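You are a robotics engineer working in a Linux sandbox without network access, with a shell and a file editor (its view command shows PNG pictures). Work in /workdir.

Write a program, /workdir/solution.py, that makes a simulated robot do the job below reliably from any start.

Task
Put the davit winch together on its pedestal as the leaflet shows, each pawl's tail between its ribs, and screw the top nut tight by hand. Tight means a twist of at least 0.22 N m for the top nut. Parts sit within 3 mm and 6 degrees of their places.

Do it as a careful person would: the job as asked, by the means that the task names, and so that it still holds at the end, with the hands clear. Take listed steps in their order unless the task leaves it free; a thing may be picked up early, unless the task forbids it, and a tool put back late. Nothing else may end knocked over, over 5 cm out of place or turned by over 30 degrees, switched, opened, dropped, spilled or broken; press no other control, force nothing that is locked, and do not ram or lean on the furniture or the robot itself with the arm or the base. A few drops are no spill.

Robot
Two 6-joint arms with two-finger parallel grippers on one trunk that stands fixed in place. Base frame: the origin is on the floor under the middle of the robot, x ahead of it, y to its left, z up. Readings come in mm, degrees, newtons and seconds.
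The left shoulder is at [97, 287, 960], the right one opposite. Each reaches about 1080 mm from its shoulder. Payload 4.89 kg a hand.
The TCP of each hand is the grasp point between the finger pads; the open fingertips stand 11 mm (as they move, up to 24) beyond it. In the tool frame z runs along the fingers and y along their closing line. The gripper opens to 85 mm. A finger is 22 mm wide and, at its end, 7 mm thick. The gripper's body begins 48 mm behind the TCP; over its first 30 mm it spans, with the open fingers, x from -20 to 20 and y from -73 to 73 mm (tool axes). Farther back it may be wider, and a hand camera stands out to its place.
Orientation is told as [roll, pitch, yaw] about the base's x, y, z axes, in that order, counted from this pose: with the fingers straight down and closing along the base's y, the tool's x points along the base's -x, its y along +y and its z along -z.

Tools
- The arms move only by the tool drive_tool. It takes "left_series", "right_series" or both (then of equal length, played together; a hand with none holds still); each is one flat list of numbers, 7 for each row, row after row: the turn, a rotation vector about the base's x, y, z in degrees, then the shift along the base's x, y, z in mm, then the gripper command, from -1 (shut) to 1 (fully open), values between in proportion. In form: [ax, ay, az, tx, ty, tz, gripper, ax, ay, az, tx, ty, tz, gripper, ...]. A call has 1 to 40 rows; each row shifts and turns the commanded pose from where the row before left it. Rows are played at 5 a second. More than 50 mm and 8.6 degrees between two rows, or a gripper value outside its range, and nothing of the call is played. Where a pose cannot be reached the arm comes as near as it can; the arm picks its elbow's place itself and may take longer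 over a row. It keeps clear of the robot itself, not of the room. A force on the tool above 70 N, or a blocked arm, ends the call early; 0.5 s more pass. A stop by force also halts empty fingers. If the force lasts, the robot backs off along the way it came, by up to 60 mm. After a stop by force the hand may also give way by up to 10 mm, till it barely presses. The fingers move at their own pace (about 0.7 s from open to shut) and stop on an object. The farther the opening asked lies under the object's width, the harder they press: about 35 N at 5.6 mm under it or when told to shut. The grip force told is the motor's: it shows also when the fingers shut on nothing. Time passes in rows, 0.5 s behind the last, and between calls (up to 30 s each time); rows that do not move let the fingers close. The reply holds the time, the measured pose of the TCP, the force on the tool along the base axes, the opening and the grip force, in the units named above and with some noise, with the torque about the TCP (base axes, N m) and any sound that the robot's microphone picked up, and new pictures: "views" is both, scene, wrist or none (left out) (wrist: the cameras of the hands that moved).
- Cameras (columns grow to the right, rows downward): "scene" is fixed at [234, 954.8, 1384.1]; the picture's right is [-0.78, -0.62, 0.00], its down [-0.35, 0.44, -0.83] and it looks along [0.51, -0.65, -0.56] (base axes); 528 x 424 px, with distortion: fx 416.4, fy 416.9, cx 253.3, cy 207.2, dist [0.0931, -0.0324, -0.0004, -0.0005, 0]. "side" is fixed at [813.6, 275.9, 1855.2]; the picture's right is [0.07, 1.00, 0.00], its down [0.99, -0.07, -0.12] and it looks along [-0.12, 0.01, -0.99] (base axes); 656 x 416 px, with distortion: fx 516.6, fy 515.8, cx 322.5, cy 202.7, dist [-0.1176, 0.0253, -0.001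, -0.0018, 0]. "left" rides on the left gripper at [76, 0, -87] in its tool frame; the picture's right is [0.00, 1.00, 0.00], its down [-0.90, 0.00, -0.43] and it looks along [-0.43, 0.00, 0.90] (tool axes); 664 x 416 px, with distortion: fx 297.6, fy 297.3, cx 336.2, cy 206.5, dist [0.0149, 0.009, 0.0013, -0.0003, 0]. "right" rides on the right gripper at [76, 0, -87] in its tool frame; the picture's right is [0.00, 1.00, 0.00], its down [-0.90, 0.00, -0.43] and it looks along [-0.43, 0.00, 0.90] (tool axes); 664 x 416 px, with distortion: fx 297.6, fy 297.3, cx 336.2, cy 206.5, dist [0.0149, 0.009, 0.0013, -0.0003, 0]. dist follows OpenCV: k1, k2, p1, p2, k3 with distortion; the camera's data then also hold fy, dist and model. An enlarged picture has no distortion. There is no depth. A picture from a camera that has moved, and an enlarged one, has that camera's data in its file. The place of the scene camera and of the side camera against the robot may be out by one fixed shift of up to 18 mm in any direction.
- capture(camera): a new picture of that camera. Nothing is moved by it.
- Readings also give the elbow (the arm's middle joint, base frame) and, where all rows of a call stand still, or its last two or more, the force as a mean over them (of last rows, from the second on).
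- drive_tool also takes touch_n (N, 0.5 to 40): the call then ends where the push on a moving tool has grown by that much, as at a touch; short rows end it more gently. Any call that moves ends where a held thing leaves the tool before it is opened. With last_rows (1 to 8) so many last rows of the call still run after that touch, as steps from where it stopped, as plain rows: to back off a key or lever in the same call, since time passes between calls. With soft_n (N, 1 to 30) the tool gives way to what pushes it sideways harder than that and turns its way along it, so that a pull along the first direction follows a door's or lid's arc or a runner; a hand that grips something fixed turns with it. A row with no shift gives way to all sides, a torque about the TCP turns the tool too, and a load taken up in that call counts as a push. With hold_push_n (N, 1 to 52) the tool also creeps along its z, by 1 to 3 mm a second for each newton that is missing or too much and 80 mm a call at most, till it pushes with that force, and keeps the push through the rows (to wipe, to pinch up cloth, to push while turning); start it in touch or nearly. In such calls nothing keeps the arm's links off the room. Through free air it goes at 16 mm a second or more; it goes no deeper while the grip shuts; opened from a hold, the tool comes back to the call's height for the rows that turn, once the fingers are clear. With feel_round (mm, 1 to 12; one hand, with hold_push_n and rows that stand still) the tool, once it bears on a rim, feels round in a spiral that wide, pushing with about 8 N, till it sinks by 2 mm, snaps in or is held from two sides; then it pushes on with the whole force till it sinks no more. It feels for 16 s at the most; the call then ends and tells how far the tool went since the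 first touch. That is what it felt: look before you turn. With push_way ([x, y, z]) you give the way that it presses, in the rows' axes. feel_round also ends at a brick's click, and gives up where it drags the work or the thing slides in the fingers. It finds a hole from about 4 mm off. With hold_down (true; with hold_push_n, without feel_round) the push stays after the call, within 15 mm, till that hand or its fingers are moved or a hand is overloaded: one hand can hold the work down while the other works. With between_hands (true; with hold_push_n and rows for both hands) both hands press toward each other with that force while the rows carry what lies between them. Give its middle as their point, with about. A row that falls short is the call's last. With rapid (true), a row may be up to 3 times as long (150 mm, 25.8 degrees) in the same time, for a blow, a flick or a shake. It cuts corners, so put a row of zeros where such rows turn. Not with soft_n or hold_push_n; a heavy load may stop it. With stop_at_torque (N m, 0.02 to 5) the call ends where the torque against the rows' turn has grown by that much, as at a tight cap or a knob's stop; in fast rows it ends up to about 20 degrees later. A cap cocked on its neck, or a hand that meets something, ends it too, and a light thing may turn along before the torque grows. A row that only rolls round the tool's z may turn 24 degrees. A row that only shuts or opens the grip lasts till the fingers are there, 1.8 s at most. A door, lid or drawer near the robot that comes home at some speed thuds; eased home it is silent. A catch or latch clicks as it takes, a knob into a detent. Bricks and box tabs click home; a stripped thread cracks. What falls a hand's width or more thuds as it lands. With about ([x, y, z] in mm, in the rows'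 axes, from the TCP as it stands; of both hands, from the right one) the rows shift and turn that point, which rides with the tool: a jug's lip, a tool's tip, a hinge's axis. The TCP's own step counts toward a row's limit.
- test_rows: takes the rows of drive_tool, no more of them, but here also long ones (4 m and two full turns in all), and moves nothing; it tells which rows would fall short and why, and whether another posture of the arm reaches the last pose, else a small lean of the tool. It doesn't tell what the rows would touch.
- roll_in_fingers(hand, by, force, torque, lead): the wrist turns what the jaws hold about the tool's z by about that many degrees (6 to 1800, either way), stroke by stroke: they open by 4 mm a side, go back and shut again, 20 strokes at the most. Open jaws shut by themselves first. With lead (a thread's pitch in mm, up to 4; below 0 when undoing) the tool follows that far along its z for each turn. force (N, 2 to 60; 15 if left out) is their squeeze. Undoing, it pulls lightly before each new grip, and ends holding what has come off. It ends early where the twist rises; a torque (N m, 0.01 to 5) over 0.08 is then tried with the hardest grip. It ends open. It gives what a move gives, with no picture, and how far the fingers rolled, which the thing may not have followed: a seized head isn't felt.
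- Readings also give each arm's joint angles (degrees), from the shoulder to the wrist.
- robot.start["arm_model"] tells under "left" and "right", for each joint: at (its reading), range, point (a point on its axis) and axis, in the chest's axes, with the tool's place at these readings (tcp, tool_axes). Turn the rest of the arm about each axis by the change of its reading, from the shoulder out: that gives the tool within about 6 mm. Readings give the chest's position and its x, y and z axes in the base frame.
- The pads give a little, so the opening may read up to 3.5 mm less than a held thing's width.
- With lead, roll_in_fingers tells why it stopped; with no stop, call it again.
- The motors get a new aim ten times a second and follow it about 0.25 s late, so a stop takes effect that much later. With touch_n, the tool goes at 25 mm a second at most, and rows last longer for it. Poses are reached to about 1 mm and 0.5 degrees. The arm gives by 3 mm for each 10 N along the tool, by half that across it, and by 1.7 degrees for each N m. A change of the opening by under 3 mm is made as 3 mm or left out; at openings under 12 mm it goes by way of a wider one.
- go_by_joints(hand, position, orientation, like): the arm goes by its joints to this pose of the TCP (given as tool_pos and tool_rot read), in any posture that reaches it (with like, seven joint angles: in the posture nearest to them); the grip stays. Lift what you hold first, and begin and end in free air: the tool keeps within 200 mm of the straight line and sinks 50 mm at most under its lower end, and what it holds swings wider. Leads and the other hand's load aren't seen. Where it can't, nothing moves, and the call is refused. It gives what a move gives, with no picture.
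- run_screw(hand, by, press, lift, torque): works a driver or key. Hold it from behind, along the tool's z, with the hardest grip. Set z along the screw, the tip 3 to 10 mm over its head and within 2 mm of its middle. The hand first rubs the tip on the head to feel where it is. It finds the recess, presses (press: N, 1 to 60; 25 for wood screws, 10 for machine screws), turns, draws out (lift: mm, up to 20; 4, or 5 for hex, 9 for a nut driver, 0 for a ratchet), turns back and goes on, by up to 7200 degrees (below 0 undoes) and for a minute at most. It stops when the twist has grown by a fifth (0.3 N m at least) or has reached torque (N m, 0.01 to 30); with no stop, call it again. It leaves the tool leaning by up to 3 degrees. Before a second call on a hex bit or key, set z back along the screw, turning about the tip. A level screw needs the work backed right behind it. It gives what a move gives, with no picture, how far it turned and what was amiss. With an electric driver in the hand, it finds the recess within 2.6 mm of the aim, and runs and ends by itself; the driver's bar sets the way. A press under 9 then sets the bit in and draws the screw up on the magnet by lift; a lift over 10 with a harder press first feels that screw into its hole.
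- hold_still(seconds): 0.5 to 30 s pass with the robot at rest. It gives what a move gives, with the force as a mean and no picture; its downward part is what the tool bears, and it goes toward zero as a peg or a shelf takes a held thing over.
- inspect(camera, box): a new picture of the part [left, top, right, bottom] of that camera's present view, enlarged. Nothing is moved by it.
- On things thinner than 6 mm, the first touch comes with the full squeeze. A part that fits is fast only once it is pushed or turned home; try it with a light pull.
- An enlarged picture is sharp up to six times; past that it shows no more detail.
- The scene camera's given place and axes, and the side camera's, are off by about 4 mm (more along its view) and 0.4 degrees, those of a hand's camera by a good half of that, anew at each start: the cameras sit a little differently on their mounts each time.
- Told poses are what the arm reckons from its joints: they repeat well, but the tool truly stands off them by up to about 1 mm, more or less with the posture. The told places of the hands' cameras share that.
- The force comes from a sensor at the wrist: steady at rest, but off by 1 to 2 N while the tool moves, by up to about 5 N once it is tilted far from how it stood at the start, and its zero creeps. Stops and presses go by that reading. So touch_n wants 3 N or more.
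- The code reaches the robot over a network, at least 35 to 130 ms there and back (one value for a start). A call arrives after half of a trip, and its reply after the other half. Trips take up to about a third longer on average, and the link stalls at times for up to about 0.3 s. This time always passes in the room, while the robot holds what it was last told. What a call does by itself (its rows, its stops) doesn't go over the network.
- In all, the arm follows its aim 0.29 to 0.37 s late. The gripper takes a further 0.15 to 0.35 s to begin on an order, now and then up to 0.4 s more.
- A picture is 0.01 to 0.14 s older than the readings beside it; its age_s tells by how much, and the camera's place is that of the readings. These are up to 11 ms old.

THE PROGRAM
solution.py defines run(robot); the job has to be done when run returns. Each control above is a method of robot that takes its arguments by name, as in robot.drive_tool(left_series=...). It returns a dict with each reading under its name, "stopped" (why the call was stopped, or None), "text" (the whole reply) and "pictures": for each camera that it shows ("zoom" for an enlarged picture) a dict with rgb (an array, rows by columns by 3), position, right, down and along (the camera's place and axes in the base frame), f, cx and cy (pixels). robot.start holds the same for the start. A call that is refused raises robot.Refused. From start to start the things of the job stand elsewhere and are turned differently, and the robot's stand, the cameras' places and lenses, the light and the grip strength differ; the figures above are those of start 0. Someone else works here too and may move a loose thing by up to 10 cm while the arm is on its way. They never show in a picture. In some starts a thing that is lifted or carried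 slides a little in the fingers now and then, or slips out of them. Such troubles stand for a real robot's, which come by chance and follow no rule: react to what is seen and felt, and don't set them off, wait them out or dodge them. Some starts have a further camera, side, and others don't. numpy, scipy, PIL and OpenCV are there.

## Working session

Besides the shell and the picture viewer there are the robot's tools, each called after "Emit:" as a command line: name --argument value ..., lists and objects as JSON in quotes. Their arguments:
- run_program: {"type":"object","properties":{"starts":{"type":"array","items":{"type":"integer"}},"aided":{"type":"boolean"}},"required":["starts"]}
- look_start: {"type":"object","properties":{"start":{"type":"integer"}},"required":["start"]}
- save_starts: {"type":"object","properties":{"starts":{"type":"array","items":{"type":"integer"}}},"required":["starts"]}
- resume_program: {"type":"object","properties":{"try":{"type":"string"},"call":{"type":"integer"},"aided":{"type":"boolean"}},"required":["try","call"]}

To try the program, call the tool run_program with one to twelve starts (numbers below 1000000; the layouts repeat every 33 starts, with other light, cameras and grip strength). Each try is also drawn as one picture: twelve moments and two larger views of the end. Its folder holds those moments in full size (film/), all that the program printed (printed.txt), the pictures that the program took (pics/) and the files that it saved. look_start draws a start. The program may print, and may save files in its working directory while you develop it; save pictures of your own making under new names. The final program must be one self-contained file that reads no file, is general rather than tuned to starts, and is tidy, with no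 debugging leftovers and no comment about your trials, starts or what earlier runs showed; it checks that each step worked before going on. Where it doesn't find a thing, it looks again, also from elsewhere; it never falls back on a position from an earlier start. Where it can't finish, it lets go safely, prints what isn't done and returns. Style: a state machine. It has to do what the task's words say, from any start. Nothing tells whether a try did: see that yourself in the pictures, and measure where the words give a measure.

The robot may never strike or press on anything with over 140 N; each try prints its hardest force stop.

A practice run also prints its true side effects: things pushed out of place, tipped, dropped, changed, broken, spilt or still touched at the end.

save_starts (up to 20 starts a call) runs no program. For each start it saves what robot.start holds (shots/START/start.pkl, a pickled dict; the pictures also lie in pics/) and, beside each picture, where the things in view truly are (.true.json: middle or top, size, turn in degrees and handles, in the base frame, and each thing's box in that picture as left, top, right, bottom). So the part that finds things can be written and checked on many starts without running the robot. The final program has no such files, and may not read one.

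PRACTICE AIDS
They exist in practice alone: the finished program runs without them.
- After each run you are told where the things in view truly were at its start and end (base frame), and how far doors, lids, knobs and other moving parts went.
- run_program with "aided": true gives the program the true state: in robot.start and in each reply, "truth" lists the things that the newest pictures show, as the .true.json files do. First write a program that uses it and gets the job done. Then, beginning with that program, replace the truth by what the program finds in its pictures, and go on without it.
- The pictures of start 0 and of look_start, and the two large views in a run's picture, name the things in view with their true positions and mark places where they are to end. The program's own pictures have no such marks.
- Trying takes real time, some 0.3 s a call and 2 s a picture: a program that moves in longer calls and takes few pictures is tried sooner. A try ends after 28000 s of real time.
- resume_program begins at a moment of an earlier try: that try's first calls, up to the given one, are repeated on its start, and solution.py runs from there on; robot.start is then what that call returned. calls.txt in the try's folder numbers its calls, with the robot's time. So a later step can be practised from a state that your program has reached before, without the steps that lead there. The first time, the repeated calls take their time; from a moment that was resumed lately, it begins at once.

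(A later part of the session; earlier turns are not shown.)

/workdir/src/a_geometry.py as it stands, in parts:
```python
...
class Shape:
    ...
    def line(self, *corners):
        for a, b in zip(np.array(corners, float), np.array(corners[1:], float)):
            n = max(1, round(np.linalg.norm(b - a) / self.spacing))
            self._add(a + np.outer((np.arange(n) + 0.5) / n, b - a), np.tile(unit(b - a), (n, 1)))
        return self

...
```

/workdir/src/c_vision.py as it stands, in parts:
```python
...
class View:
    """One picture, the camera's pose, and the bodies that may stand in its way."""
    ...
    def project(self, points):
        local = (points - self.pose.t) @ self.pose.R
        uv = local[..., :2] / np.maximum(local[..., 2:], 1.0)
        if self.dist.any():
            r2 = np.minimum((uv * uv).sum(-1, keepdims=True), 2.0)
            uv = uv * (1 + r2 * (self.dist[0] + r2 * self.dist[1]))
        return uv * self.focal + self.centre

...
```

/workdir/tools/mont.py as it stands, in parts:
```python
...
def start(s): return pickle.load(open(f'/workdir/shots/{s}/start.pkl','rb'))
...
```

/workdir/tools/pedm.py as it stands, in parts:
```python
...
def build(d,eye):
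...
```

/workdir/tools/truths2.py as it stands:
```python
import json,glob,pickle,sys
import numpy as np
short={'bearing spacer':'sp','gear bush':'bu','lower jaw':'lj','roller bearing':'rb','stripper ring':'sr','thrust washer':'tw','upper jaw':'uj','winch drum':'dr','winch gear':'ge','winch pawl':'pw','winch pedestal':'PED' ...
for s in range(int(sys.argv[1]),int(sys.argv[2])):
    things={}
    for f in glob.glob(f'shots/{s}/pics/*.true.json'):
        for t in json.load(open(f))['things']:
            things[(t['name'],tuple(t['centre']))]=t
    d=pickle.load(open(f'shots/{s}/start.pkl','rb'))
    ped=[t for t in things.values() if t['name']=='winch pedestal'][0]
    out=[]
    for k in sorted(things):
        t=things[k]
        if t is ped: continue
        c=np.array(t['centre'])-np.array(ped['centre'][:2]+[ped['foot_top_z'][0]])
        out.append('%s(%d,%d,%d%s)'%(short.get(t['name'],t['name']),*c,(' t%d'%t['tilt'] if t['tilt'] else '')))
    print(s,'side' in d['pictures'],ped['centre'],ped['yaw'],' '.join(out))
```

View /workdir/v/leaf.png

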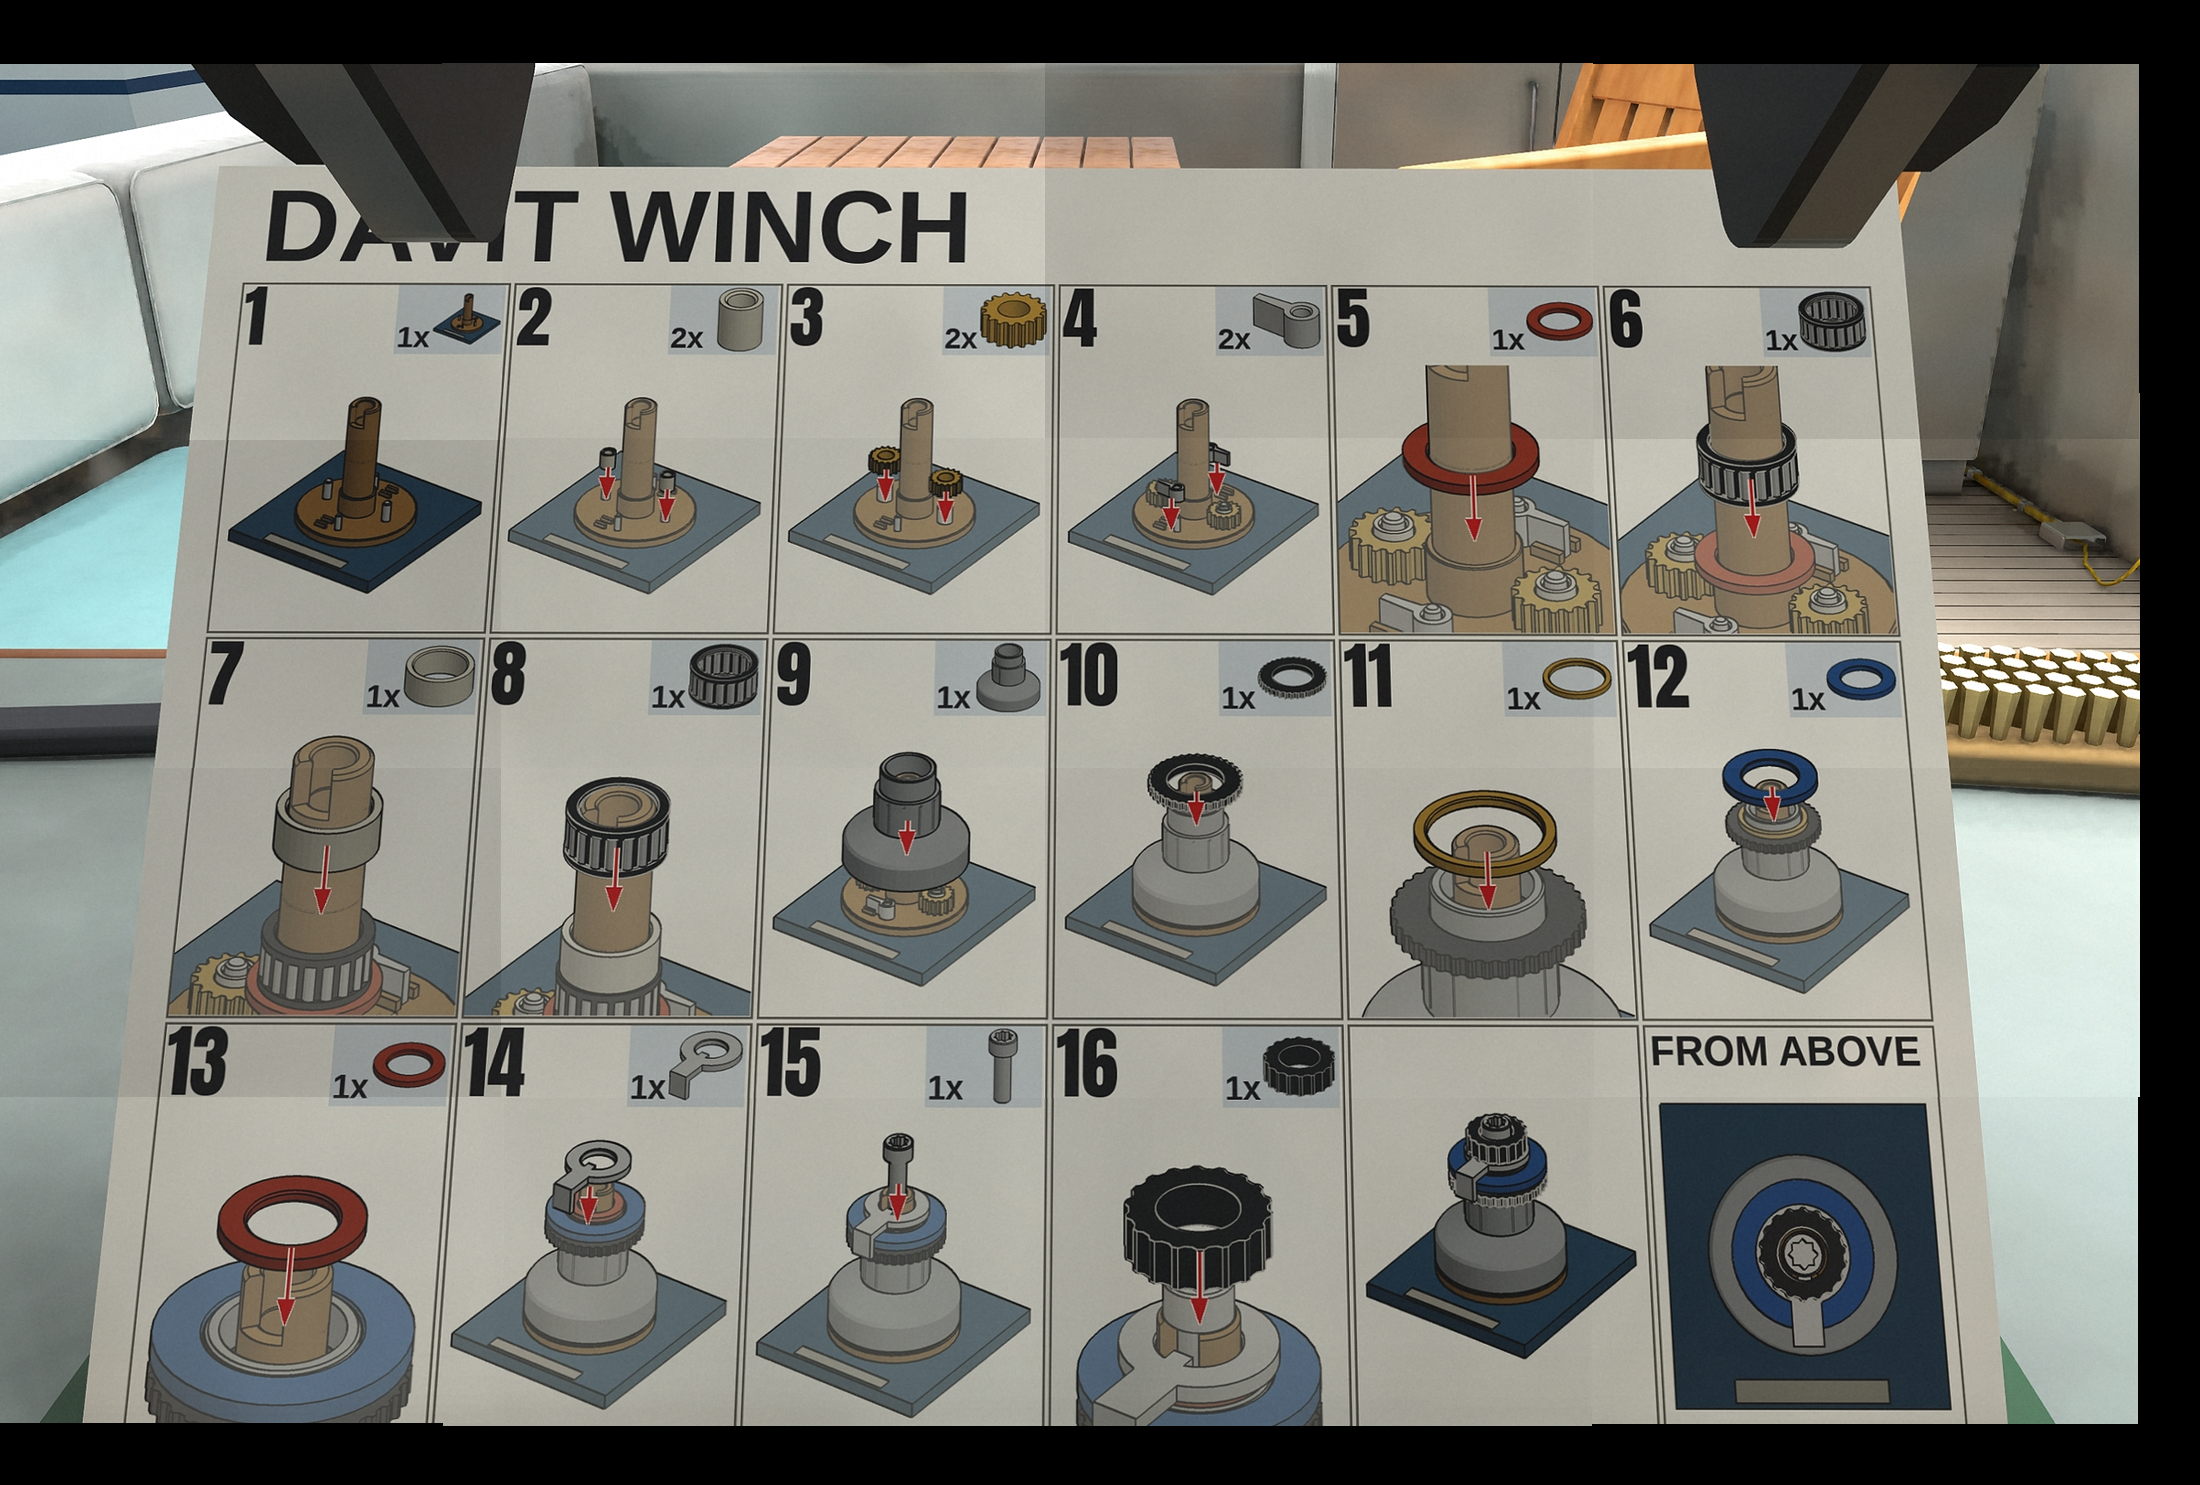

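View /workdir/start0/pics/000_side.png

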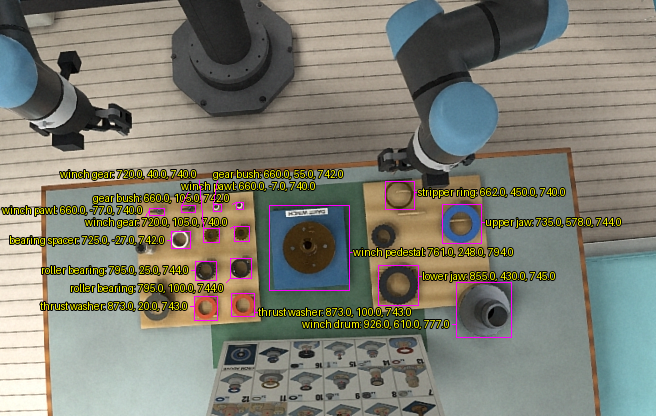

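```bash
cd /workdir; ls runs/006_start1 runs/007_start1 runs/008_start0 runs/009_start1 runs/005_start1 runs/004_start1; ls shots/0 shots/0/pics; python3 tools/truths2.py 0 33 | head -80; cat tools/mont.py tools/tl.py
```

```text
runs/004_start1:
a0.pkl
a0.png
calls.txt
film
film.png
pics
printed.txt
s0.pkl
s0.png
solution.py
z0.pkl
z0.png

runs/005_start1:
a0.pkl
a0.png
calls.txt
film
film.png
pics
printed.txt
solution.py
z00.pkl
z00.png
z01.pkl
z01.png
z02.pkl
z02.png
z03.pkl
z03.png
z04.pkl
z04.png
z05.pkl
z05.png
z06.pkl
z06.png
z07.pkl
z07.png
z08.pkl
z08.png
z09.pkl
z09.png
z10.pkl
z10.png
z11.pkl
z11.png
z12.pkl
z12.png
z13.pkl
z13.png
z14.pkl
z14.png
z15.pkl
z15.png

runs/006_start1:
bu0.pkl
bu0.png
bu1.pkl
bu1.png
calls.txt
dr0.pkl
dr0.png
dr1.pkl
dr1.png
fa0.pkl
fa0.png
fa1.pkl
fa1.png
film
film.png
ge0.pkl
ge0.png
ge1.pkl
ge1.png
lj0.pkl
lj0.png
lj1.pkl
lj1.png
nut0.pkl
nut0.png
nut1.pkl
nut1.png
p0.pkl
p0.png
p0t.pkl
p0t.png
p1.pkl
p1.png
p1t.pkl
p1t.png
p2.pkl
p2.png
p2t.pkl
p2t.png
p3.pkl
p3.png
p3b.pkl
p3b.png
p3t.pkl
p3t.png
pics
printed.txt
pw0.pkl
pw0.png
pw1.pkl
pw1.png
rb0.pkl
rb0.png
rb1.pkl
rb1.png
sh0.pkl
sh0.png
sh1.pkl
sh1.png
solution.py
sp0.pkl
sp0.png
sp1.pkl
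sp1.png
sr0.pkl
sr0.png
sr1.pkl
sr1.png
tw0.pkl
tw0.png
tw1.pkl
tw1.png
uj0.pkl
uj0.png
uj1.pkl
uj1.png

runs/007_start1:
calls.txt
film
film.png
left00.pkl
left00.png
left01.pkl
left01.png
left02.pkl
left02.png
left03.pkl
left03.png
left04.pkl
left04.png
left05.pkl
left05.png
left06.pkl
left06.png
left07.pkl
left07.png
left08.pkl
left08.png
left09.pkl
left09.png
left10.pkl
left10.png
left11.pkl
left11.png
left12.pkl
left12.png
pics
printed.txt
right00.pkl
right00.png
right01.pkl
right01.png
right02.pkl
right02.png
right03.pkl
right03.png
right04.pkl
right04.png
right05.pkl
right05.png
right06.pkl
right06.png
right07.pkl
right07.png
right08.pkl
right08.png
right09.pkl
right09.png
right10.pkl
right10.png
right11.pkl
right11.png
right12.pkl
right12.png
solution.py

runs/008_start0:
bu0.pkl
bu0.png
bu1.pkl
bu1.png
bu2.pkl
bu2.png
bu3.pkl
bu3.png
calls.txt
fa0.pkl
fa0.png
fa1.pkl
fa1.png
fa2.pkl
fa2.png
fa3.pkl
fa3.png
fa4.pkl
fa4.png
film
film.png
ge0.pkl
ge0.png
ge1.pkl
ge1.png
ge2.pkl
ge2.png
ge3.pkl
ge3.png
pics
printed.txt
pw0.pkl
pw0.png
pw1.pkl
pw1.png
pw2.pkl
pw2.png
pw3.pkl
pw3.png
pw4.pkl
pw4.png
rb0.pkl
rb0.png
rb1.pkl
rb1.png
rb2.pkl
rb2.png
rb3.pkl
rb3.png
sh0.pkl
sh0.png
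sh1.pkl
sh1.png
sh2.pkl
sh2.png
sh3.pkl
sh3.png
sh4.pkl
sh4.png
solution.py
sp0.pkl
sp0.png
sp1.pkl
sp1.png
sp2.pkl
sp2.png
sp3.pkl
sp3.png
sp4.pkl
sp4.png
tw0.pkl
tw0.png
tw1.pkl
tw1.png
tw2.pkl
tw2.png
tw3.pkl
tw3.png

runs/009_start1:
a0.pkl
a0.png
a1.pkl
a1.png
a2.pkl
a2.png
b0.pkl
b0.png
b1.pkl
b1.png
b2.pkl
b2.png
c0.pkl
c0.png
c1.pkl
c1.png
c2.pkl
c2.png
calls.txt
d0.pkl
d0.png
d1.pkl
d1.png
d2.pkl
d2.png
e0.pkl
e0.png
e1.pkl
e1.png
e2.pkl
e2.png
film
film.png
pics
printed.txt
solution.py
shots/0:
pics
start.pkl

shots/0/pics:
000_left.json
000_left.png
000_left.true.json
000_right.json
000_right.png
000_right.true.json
000_scene.json
000_scene.png
000_scene.true.json
000_side.json
000_side.png
000_side.true.json
0 True [761.0, 248.0, 794.0] -90.0 sp(-36,-275,17) bu(-101,-193,17) bu(-101,-143,17) lj(94,182,20) rb(34,-223,19) rb(34,-148,19) sr(-99,202,15 t7) tw(112,-228,18) tw(112,-148,18) uj(-26,330,19 t9) dr(165,362,52 t6) ge(-41,-208,15) ge(-41,-143,15) pw(-101,-325,15) pw(-101,-255,15)
1 True [748.0, 137.0, 794.0] -92.0 sp(-23,-264,17) bu(-88,-182,17) bu(-88,-132,17) lj(107,193,20) rb(47,-212,19) rb(47,-137,19) sr(-109,215,14 t17) tw(125,-217,18) tw(125,-137,18) uj(-74,336,18 t8) dr(162,352,54 t8) ge(-28,-197,15) ge(-28,-132,15) pw(-88,-314,15) pw(-88,-244,15)
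2 True [795.0, 203.0, 794.0] -82.0 sp(-20,-280,17) bu(-85,-148,17) bu(-79,-119,17) lj(110,177,20) rb(50,-228,19) rb(50,-153,19) sr(-116,219,11 t17) tw(128,-233,18) tw(128,-153,18) uj(-41,341,19) dr(138,353,54 t9) ge(-119,-205,14 t36) ge(-25,-148,15) pw(-103,-321,15) pw(-85,-260,15)
3 True [800.0, 51.0, 794.0] -95.0 sp(-75,-278,17) bu(-156,-176,17) bu(-140,-146,17) lj(55,179,20) rb(-122,-427,10) rb(-5,-151,19) sr(-130,197,15 t7) tw(73,-231,18) tw(73,-151,18) uj(-105,332,19) dr(42,316,55) ge(-80,-211,15) ge(-80,-146,15) pw(-156,-241,15) pw(-140,-328,15)
4 True [809.0, -7.0, 794.0] -92.0 sp(-33,-273,17) bu(-101,-143,17) bu(-100,-193,17) lj(96,187,20) rb(-42,-420,10) rb(34,-144,19) sr(-125,199,13 t17) tw(112,-142,18) tw(114,-222,18) uj(-64,340,19) dr(136,357,54 t8) ge(-41,-141,15) ge(-39,-206,15) pw(-98,-255,15) pw(-96,-325,15)
5 True [778.0, -143.0, 794.0] -87.0 sp(-53,-284,17) bu(-119,-124,17) bu(-118,-202,17) lj(73,205,20) rb(17,-232,19) rb(17,-157,19) sr(-156,125,8 t10) tw(95,-237,18) tw(95,-157,18) uj(-78,275,19) dr(81,356,55) ge(-58,-217,15) ge(-58,-152,15) pw(-118,-334,15) pw(-118,-264,15)
6 True [774.0, -51.0, 794.0] -96.0 sp(-49,-276,17) bu(-114,-144,17) bu(-99,-115,17) lj(81,181,20) rb(21,-224,19) rb(21,-149,19) sr(-135,185,14 t17) tw(99,-229,18) tw(99,-149,18) uj(-79,334,19) dr(100,366,54 t9) ge(-54,-209,15) ge(-54,-144,15) pw(-114,-326,15) pw(-114,-256,15)
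7 True [838.0, -88.0, 794.0] -97.0 sp(-63,-289,17) bu(-149,-209,17) bu(-128,-157,17) lj(67,168,20) rb(-28,-440,10) rb(7,-162,19) sr(-166,112,8 t10) tw(85,-242,18) tw(85,-162,18) uj(-105,275,19) dr(88,298,55) ge(-166,-151,12 t25) ge(-68,-222,15) pw(-141,-284,15) pw(-128,-339,15)
8 True [778.0, -57.0, 794.0] -89.0 sp(-53,-270,17) bu(-118,-188,17) bu(-118,-138,17) lj(93,260,17 t5) rb(17,-218,19) rb(17,-143,19) sr(-84,249,15 t7) tw(95,-223,18) tw(95,-143,18) uj(-83,340,19) dr(124,399,52 t6) ge(-58,-203,15) ge(-58,-138,15) pw(-118,-320,15) pw(-118,-250,15)
9 True [834.0, 123.0, 794.0] -87.0 sp(-59,-300,17) bu(-124,-218,17) bu(-124,-168,17) lj(71,157,20) rb(11,-248,19) rb(11,-173,19) sr(-161,100,8 t10) tw(89,-253,18) tw(89,-173,18) uj(-89,310,19) dr(65,301,55) ge(-64,-233,15) ge(-64,-168,15) pw(-124,-350,15) pw(-124,-280,15)
10 True [843.0, 159.0, 794.0] -82.0 sp(-18,-286,17) bu(-83,-204,17) bu(-83,-154,17) lj(112,171,20) rb(52,-234,19) rb(52,-159,19) sr(-112,145,11) tw(130,-239,18) tw(130,-159,18) uj(-42,353,19) dr(117,343,55) ge(-23,-219,15) ge(-23,-154,15) pw(-83,-336,15) pw(-83,-266,15)
11 True [804.0, -100.0, 794.0] -94.0 sp(-29,-277,17) bu(-116,-205,17) bu(-115,-158,17) lj(101,180,20) rb(41,-225,19) rb(41,-150,19) sr(-97,244,15 t7) tw(119,-230,18) tw(119,-150,18) uj(-59,333,19) dr(104,361,55) ge(-34,-210,15) ge(-34,-145,15) pw(-114,-321,15) pw(-94,-257,15)
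12 True [851.0, 95.0, 794.0] -85.0 sp(-76,-272,17) bu(-151,-120,17) bu(-141,-190,17) lj(54,185,20) rb(-6,-220,19) rb(-6,-145,19) sr(-121,230,18) tw(72,-225,18) tw(72,-145,18) uj(-106,338,19) dr(59,306,55) ge(-182,-306,12 t21) ge(-81,-205,15) pw(-141,-322,15) pw(-141,-252,15)
13 True [788.0, 11.0, 794.0] -93.0 sp(-13,-288,17) bu(-78,-206,17) bu(-78,-156,17) lj(145,204,17 t6) rb(57,-236,19) rb(57,-161,19) sr(-78,183,15 t7) tw(135,-241,18) tw(135,-161,18) uj(-3,344,16 t7) dr(157,333,55 t9) ge(-37,-120,13 t30) ge(-18,-221,15) pw(-78,-338,15) pw(-78,-268,15)
14 True [754.0, 150.0, 794.0] -90.0 sp(-29,-277,17) bu(-116,-194,17) bu(-94,-145,17) lj(101,180,20) rb(41,-225,19) rb(41,-150,19) sr(-74,225,18) tw(119,-230,18) tw(119,-150,18) uj(-59,333,19) dr(88,317,55) ge(-133,-133,12 t24) ge(-34,-210,15) pw(-94,-327,15) pw(-94,-257,15)
15 True [763.0, 65.0, 794.0] -96.0 sp(-38,-292,17) bu(-124,-167,17) bu(-122,-216,17) lj(92,165,20) rb(32,-240,19) rb(32,-165,19) sr(-112,171,15 t7) tw(110,-245,18) tw(110,-165,18) uj(-79,325,19) dr(109,355,54 t8) ge(-132,-122,12 t24) ge(-43,-160,15) pw(-121,-353,15) pw(-103,-272,15)
16 True [779.0, 55.0, 794.0] -91.0 sp(-54,-282,17) bu(-119,-200,17) bu(-119,-150,17) lj(115,184,19 t19) rb(16,-230,19) rb(16,-155,19) sr(-140,184,14 t17) tw(94,-235,18) tw(94,-155,18) uj(-84,328,19) dr(117,353,53 t7) ge(-69,-115,13 t31) ge(-59,-215,15) pw(-119,-332,15) pw(-119,-262,15)
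17 True [818.0, 17.0, 794.0] -93.0 sp(-43,-294,17) bu(-108,-212,17) bu(-108,-162,17) lj(87,163,20) rb(27,-242,19) rb(27,-167,19) sr(-109,181,15 t7) tw(105,-247,18) tw(105,-167,18) uj(-42,309,19) dr(125,329,54 t9) ge(-48,-227,15) ge(-48,-162,15) pw(-108,-344,15) pw(-108,-274,15)
18 True [834.0, 111.0, 794.0] -83.0 sp(-59,-288,17) bu(-124,-206,17) bu(-124,-156,17) lj(71,169,20) rb(11,-236,19) rb(11,-161,19) sr(-147,206,14 t17) tw(89,-241,18) tw(89,-161,18) uj(-84,345,19) dr(114,353,53 t7) ge(-160,-136,13 t28) ge(-64,-221,15) pw(-144,-261,15) pw(-124,-338,15)
19 True [783.0, -43.0, 794.0] -94.0 sp(-58,-284,17) bu(-123,-202,17) bu(-123,-152,17) lj(72,173,20) rb(-85,-430,10) rb(12,-157,19) sr(-132,178,15 t7) tw(90,-237,18) tw(90,-157,18) uj(-66,355,16 t9) dr(120,324,55) ge(-82,-116,13 t28) ge(-63,-217,15) pw(-123,-334,15) pw(-123,-264,15)
20 True [642.0, -421.0, 794.0] -137.0 sp(-219,-181,17) bu(-207,-77,17) bu(-175,-16,17) lj(196,50,20) rb(-133,-194,19) rb(-80,-141,19) sr(171,155,11) tw(-81,-253,18) tw(-24,-196,18) uj(191,271,19) dr(369,136,52 t6) ge(-175,-130,15) ge(-129,-84,15) pw(-300,-171,15) pw(-251,-121,15)
21 True [732.0, -44.0, 794.0] -84.0 sp(-7,-283,17) bu(-85,-124,17) bu(-72,-201,17) lj(123,174,20) rb(63,-231,19) rb(63,-156,19) sr(-52,219,18) tw(141,-236,18) tw(141,-156,18) uj(-57,349,17 t8) dr(139,327,55) ge(-113,-196,12 t21) ge(-12,-216,15) pw(-84,-241,15) pw(-72,-333,15)
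22 True [611.0, -481.0, 794.0] -133.0 sp(-223,-157,17) bu(-197,-17,17) bu(-184,12,17) lj(192,75,20) rb(-137,-169,19) rb(-84,-116,19) sr(86,250,18) tw(-85,-228,18) tw(-29,-171,18) uj(187,296,19) dr(298,191,55) ge(-179,-106,15) ge(-133,-60,15) pw(-305,-146,15) pw(-255,-97,15)
23 True [795.0, 95.0, 794.0] -84.0 sp(-20,-272,17) bu(-110,-121,17) bu(-85,-190,17) lj(110,185,20) rb(50,-220,19) rb(50,-145,19) sr(-89,202,15 t7) tw(128,-225,18) tw(128,-145,18) uj(-74,339,18 t8) dr(164,338,55) ge(-25,-205,15) ge(-25,-140,15) pw(-85,-322,15) pw(-85,-252,15)
24 True [808.0, -5.0, 794.0] -96.0 sp(-31,-271,17) bu(-103,-116,17) bu(-98,-191,17) lj(97,185,20) rb(36,-143,19) rb(38,-218,19) sr(-134,189,10 t15) tw(114,-141,18) tw(116,-221,18) uj(-63,338,19) dr(153,363,53 t7) ge(-39,-140,15) ge(-38,-205,15) pw(-97,-253,15) pw(-95,-323,15)
25 True [819.0, -73.0, 794.0] -91.0 sp(-44,-304,17) bu(-129,-222,17) bu(-105,-143,17) lj(86,153,20) rb(26,-252,19) rb(26,-177,19) sr(-126,215,15 t7) tw(104,-257,18) tw(104,-177,18) uj(-99,334,16 t8) dr(153,346,52 t6) ge(-49,-237,15) ge(-49,-172,15) pw(-109,-354,15) pw(-109,-284,15)
26 True [833.0, 161.0, 794.0] -88.0 sp(-58,-288,17) bu(-123,-206,17) bu(-123,-156,17) lj(72,169,20) rb(12,-236,19) rb(12,-161,19) sr(-144,173,14 t17) tw(90,-241,18) tw(90,-161,18) uj(-69,306,18 t8) dr(59,306,55) ge(-162,-130,12 t24) ge(-63,-156,15) pw(-142,-266,15) pw(-123,-338,15)
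27 True [790.0, -86.0, 794.0] -83.0 sp(-15,-291,17) bu(-96,-222,17) bu(-80,-159,17) lj(115,166,20) rb(55,-239,19) rb(55,-164,19) sr(-104,182,13 t17) tw(133,-244,18) tw(133,-164,18) uj(-58,322,17 t7) dr(125,321,55) ge(-20,-224,15) ge(-20,-159,15) pw(-80,-341,15) pw(-80,-271,15)
28 True [733.0, 390.0, 794.0] -35.0 sp(152,-250,17) bu(13,-203,17) bu(47,-261,17) lj(-79,165,20) rb(112,-111,19) rb(165,-164,19) sr(-266,45,14 t17) tw(167,-56,18) tw(224,-112,18) uj(-220,198,12) dr(-119,300,54 t8) ge(55,-160,15) ge(101,-206,15) pw(92,-282,15) pw(142,-332,15)
29 True [777.0, -124.0, 794.0] -91.0 sp(-52,-303,17) bu(-117,-221,17) bu(-117,-171,17) lj(105,191,17 t6) rb(18,-251,19) rb(18,-176,19) sr(-126,178,15 t7) tw(96,-256,18) tw(96,-176,18) uj(-104,334,16 t8) dr(122,336,53 t7) ge(-153,-309,13 t28) ge(-47,-135,13 t29) pw(-117,-353,15) pw(-117,-283,15)
30 True [756.0, 69.0, 794.0] -97.0 sp(-31,-296,17) bu(-120,-182,17) bu(-96,-214,17) lj(99,161,20) rb(39,-244,19) rb(39,-169,19) sr(-113,203,15 t17) tw(117,-249,18) tw(117,-169,18) uj(-73,331,17 t7) dr(140,354,53 t7) ge(-36,-229,15) ge(-36,-164,15) pw(-96,-346,15) pw(-96,-276,15)
31 True [797.0, 37.0, 794.0] -90.0 sp(-72,-264,17) bu(-137,-182,17) bu(-127,-103,17) lj(58,193,20) rb(-178,-310,16 t18) rb(-2,-212,19) sr(-174,158,9 t12) tw(76,-217,18) tw(76,-137,18) uj(-120,361,18 t7) dr(59,342,55) ge(-172,-106,13 t26) ge(-77,-132,15) pw(-137,-314,15) pw(-137,-244,15)
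32 True [820.0, -36.0, 794.0] -85.0 sp(-45,-291,17) bu(-129,-152,17) bu(-110,-209,17) lj(109,189,17 t6) rb(24,-432,10) rb(25,-164,19) sr(-116,221,15 t7) tw(103,-244,18) tw(103,-164,18) uj(-75,319,19) dr(72,303,55) ge(-50,-224,15) ge(-50,-159,15) pw(-110,-341,15) pw(-110,-271,15)
import sys,pickle,cv2,numpy as np
def start(s): return pickle.load(open(f'/workdir/shots/{s}/start.pkl','rb'))
def tile(ims,cols,w,h):
    rows=(len(ims)+cols-1)//cols
    out=np.zeros((rows*h,cols*w,3),np.uint8)
    for i,im in enumerate(ims):
        k=min(w/im.shape[1],h/im.shape[0])
        r=cv2.resize(im,None,fx=k,fy=k,interpolation=cv2.INTER_AREA if k<1 else cv2.INTER_CUBIC)[:h,:w]
        out[i//cols*h:i//cols*h+r.shape[0],i%cols*w:i%cols*w+r.shape[1]]=r
    return out
if __name__=='__main__':
    ims=[]
    for s in sys.argv[2:]:
        d=start(s)
        for c in ('scene','side','left','right'):
            if c in d['pictures']: ims.append(d['pictures'][c]['rgb'][:,:,::-1].copy())
    cv2.imwrite(sys.argv[1],tile(ims,4,500,340))
import sys,cv2,os
sys.path.insert(0,'/workdir/tools')
from mont import tile
# usage: tl.py out cols w h files...
ims=[]
for f in sys.argv[5:]:
    im=cv2.imread(f); cv2.putText(im,os.path.basename(f)[:-4],(4,18),0,0.6,(0,255,255),2); ims.append(im)
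cv2.imwrite(sys.argv[1],tile(ims,int(sys.argv[2]),int(sys.argv[3]),int(sys.argv[4])))
```

```bash
cd /workdir; python3 tools/tl.py v/t.png 5 400 250 runs/006_start1/{p0,p1,p3,bu0,ge0,pw0,rb0,sp0,tw0,sh0,fa0,fa1,nut0,nut1,lj0,sr0,sr1,uj0,dr0,dr1}.png; python3 tools/mont.py v/m.png 0 3 20 28; cat shots/0/pics/000_side.true.json | head -60; cat tools/partm.py
```

```text
{"time_s": 0.0, "things": [{"name": "winch pedestal", "centre": [761.0, 248.0, 794.0], "size": [160.0, 170.0, 138.0], "yaw": -90.0, "tilt": 0, "foot_top_z": [725.0, 863.0], "box": [269, 205, 349, 290]}, {"name": "gear bush", "centre": [660.0, 105.0, 742.0], "size": [14.0, 14.0, 16.0], "yaw": -90.0, "tilt": 0, "foot_top_z": [734.0, 750.0], "box": [236, 202, 243, 209]}, {"name": "winch gear", "centre": [720.0, 105.0, 740.0], "size": [31.0, 31.0, 13.0], "yaw": -90.0, "tilt": 0, "foot_top_z": [734.0, 747.0], "box": [234, 226, 249, 241]}, {"name": "winch pawl", "centre": [660.0, -7.0, 740.0], "size": [28.0, 14.0, 13.0], "yaw": -90.0, "tilt": 0, "foot_top_z": [734.0, 747.0], "box": [181, 205, 195, 212]}, {"name": "roller bearing", "centre": [795.0, 100.0, 744.0], "size": [40.0, 40.0, 20.0], "yaw": -90.0, "tilt": 0, "foot_top_z": [734.0, 754.0], "box": [230, 258, 251, 278]}, {"name": "thrust washer", "centre": [873.0, 100.0, 743.0], "size": [48.0, 48.0, 4.0], "yaw": -90.0, "tilt": 0, "foot_top_z": [741.0, 745.0], "box": [231, 293, 254, 316]}, {"name": "gear bush", "centre": [660.0, 55.0, 742.0], "size": [14.0, 14.0, 16.0], "yaw": -90.0, "tilt": 0, "foot_top_z": [734.0, 750.0], "box": [213, 204, 221, 211]}, {"name": "winch gear", "centre": [720.0, 40.0, 740.0], "size": [31.0, 31.0, 13.0], "yaw": -90.0, "tilt": 0, "foot_top_z": [734.0, 747.0], "box": [203, 228, 219, 242]}, {"name": "winch pawl", "centre": [660.0,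 -77.0, 740.0], "size": [28.0, 14.0, 13.0], "yaw": -90.0, "tilt": 0, "foot_top_z": [734.0, 747.0], "box": [149, 208, 164, 215]}, {"name": "roller bearing", "centre": [795.0, 25.0, 744.0], "size": [40.0, 40.0, 20.0], "yaw": -90.0, "tilt": 0, "foot_top_z": [734.0, 754.0], "box": [195, 261, 216, 280]}, {"name": "thrust washer", "centre": [873.0, 20.0, 743.0], "size": [48.0, 48.0, 4.0], "yaw": -90.0, "tilt": 0, "foot_top_z": [741.0, 745.0], "box": [194, 296, 217, 320]}, {"name": "bearing spacer", "centre": [725.0, -27.0, 742.0], "size": [38.0, 38.0, 16.0], "yaw": -90.0, "tilt": 0, "foot_top_z": [734.0, 750.0], "box": [171, 231, 190, 248]}, {"name": "winch drum", "centre": [926.0, 610.0, 777.0], "size": [112.0, 112.0, 93.0], "yaw": 120.0, "tilt": 6, "foot_top_z": [724.0, 830.0], "box": [456, 282, 511, 337]}, {"name": "lower jaw", "centre": [855.0, 430.0, 745.0], "size": [84.0, 84.0, 8.0], "yaw": -90.0, "tilt": 0, "foot_top_z": [741.0, 749.0], "box": [378, 265, 418, 305]}, {"name": "stripper ring", "centre": [662.0, 450.0, 740.0], "size": [62.0, 62.0, 5.0], "yaw": -163.0, "tilt": 7, "foot_top_z": [733.0, 747.0], "box": [385, 181, 414, 209]}, {"name": "upper jaw", "centre": [735.0, 578.0, 744.0], "size": [84.0, 84.0, 7.0], "yaw": -118.0, "tilt": 9, "foot_top_z": [732.0, 756.0], "box": [442, 204, 481, 243]}]}from meas import *
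import meas
d='/workdir/runs/008_start0/'; d6='/workdir/runs/006_start1/'
def vs(n,d=d): return [V(f) for f in sorted(glob.glob(d+n+'?.pkl'))]
outs=[]
def go(name,views,build,dims,fixed,x0,xs=[2,2,2,.01,.01,.01],r0=[20,14,10],sh=1,cs=(1,.1)):
    print('=====',name)
    _,x,D=bundle(views,build,dims,[],x0,xs,r0,camsig=cs)
    dm,x,D=bundle(views,build,dims,[k for k in dims if k not in fixed],x,xs,[10,8,6,4,3],D0=D,camsig=cs,show=[sh])
    outs.append(cv2.imread('/workdir/v/m.png')[:,:1000])
def ring(d,eye):
    g=type('D',(),d); e=[circ(g.R,g.h),circ(g.R,0),circ(g.r,g.h-g.c),circ(g.r,g.c)]+flank(eye,g.R,0,g.h,n=10)
    if 'r2' in d: e.append(circ(g.r2,g.h))
    return e,[(0,0,g.r,g.R,0,g.h)]
def teeth(n,R,r,wt,wb,z):
    P=[]
    for k in range(n):
        for a,rr in((-wb,r),(-wt,R),(wt,R),(wb,r)):
            t=math.radians(360*k/n+a); P.append((rr*math.cos(t),rr*math.sin(t),z))
    return [line(P[i-1],P[i],1) for i in range(len(P))]
```

View /workdir/v/t.png

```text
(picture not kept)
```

View /workdir/v/m.png

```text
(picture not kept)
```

```bash
cd /workdir; cat > build.sh <<'E'
#!/bin/bash
# usage: build.sh [final] ; dev builds append src/zz_dev.py
cd /workdir
if [ "$1" = final ]; then cat src/[a-y]_*.py > solution.py; else cat src/[a-y]_*.py > lib.py; cat lib.py src/zz_dev.py > solution.py; fi
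python3 -m py_compile solution.py
E
chmod +x build.sh; touch src/zz_dev.py; cat src/[a-y]_*.py > lib.py
cat > tools/rect.py <<'E'
import sys; sys.path[:0]=['/workdir','/workdir/tools']
from lib import *
import pickle
from mont import start,tile
def rect(view,z,x0,x1,y0,y1,k=2):
    xs=np.arange(x1,x0,-1/k); ys=np.arange(y1,y0,-1/k)
    P=np.stack([*np.meshgrid(xs,ys,indexing='ij'),np.full((len(xs),len(ys)),z)],-1)
    uv=view.project(P).astype(np.float32)
    im=cv2.remap(view.image,uv[...,0],uv[...,1],cv2.INTER_CUBIC).clip(0,255).astype(np.uint8)[:,:,::-1].copy()
    for x in range(int(x0//50+1)*50,int(x1),50):
        v=int((x1-x)*k); cv2.line(im,(0,v),(im.shape[1],v),(0,255,255),1); cv2.putText(im,str(x),(2,v-2),0,.5,(0,0,255),1)
    for y in range(int(y0//50+1)*50,int(y1),50):
        u=int((y1-y)*k); cv2.line(im,(u,0),(u,im.shape[0]),(0,255,255),1); cv2.putText(im,str(y),(u+2,14),0,.5,(0,0,255),1)
    return im
if __name__=='__main__':
    d=start(0)
    print(d['pictures']['left'].keys())
    a=rect(View(d['pictures']['left']),734,600,980,200,700)
    b=rect(View(d['pictures']['right']),734,600,980,-200,300)
    c=rect(View(d['pictures']['side']),734,600,980,-200,700)
    out=np.zeros((1520,2000,3),np.uint8); out[:760,:1000]=a; out[:760,1000:]=b; out[760:,:1800]=c
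    cv2.imwrite('/workdir/v/r.png',out)
E
python3 tools/rect.py
```

```text
dict_keys(['position', 'right', 'down', 'along', 'f', 'cx', 'cy', 'fy', 'dist', 'model', 'age_s', 'rgb'])
```

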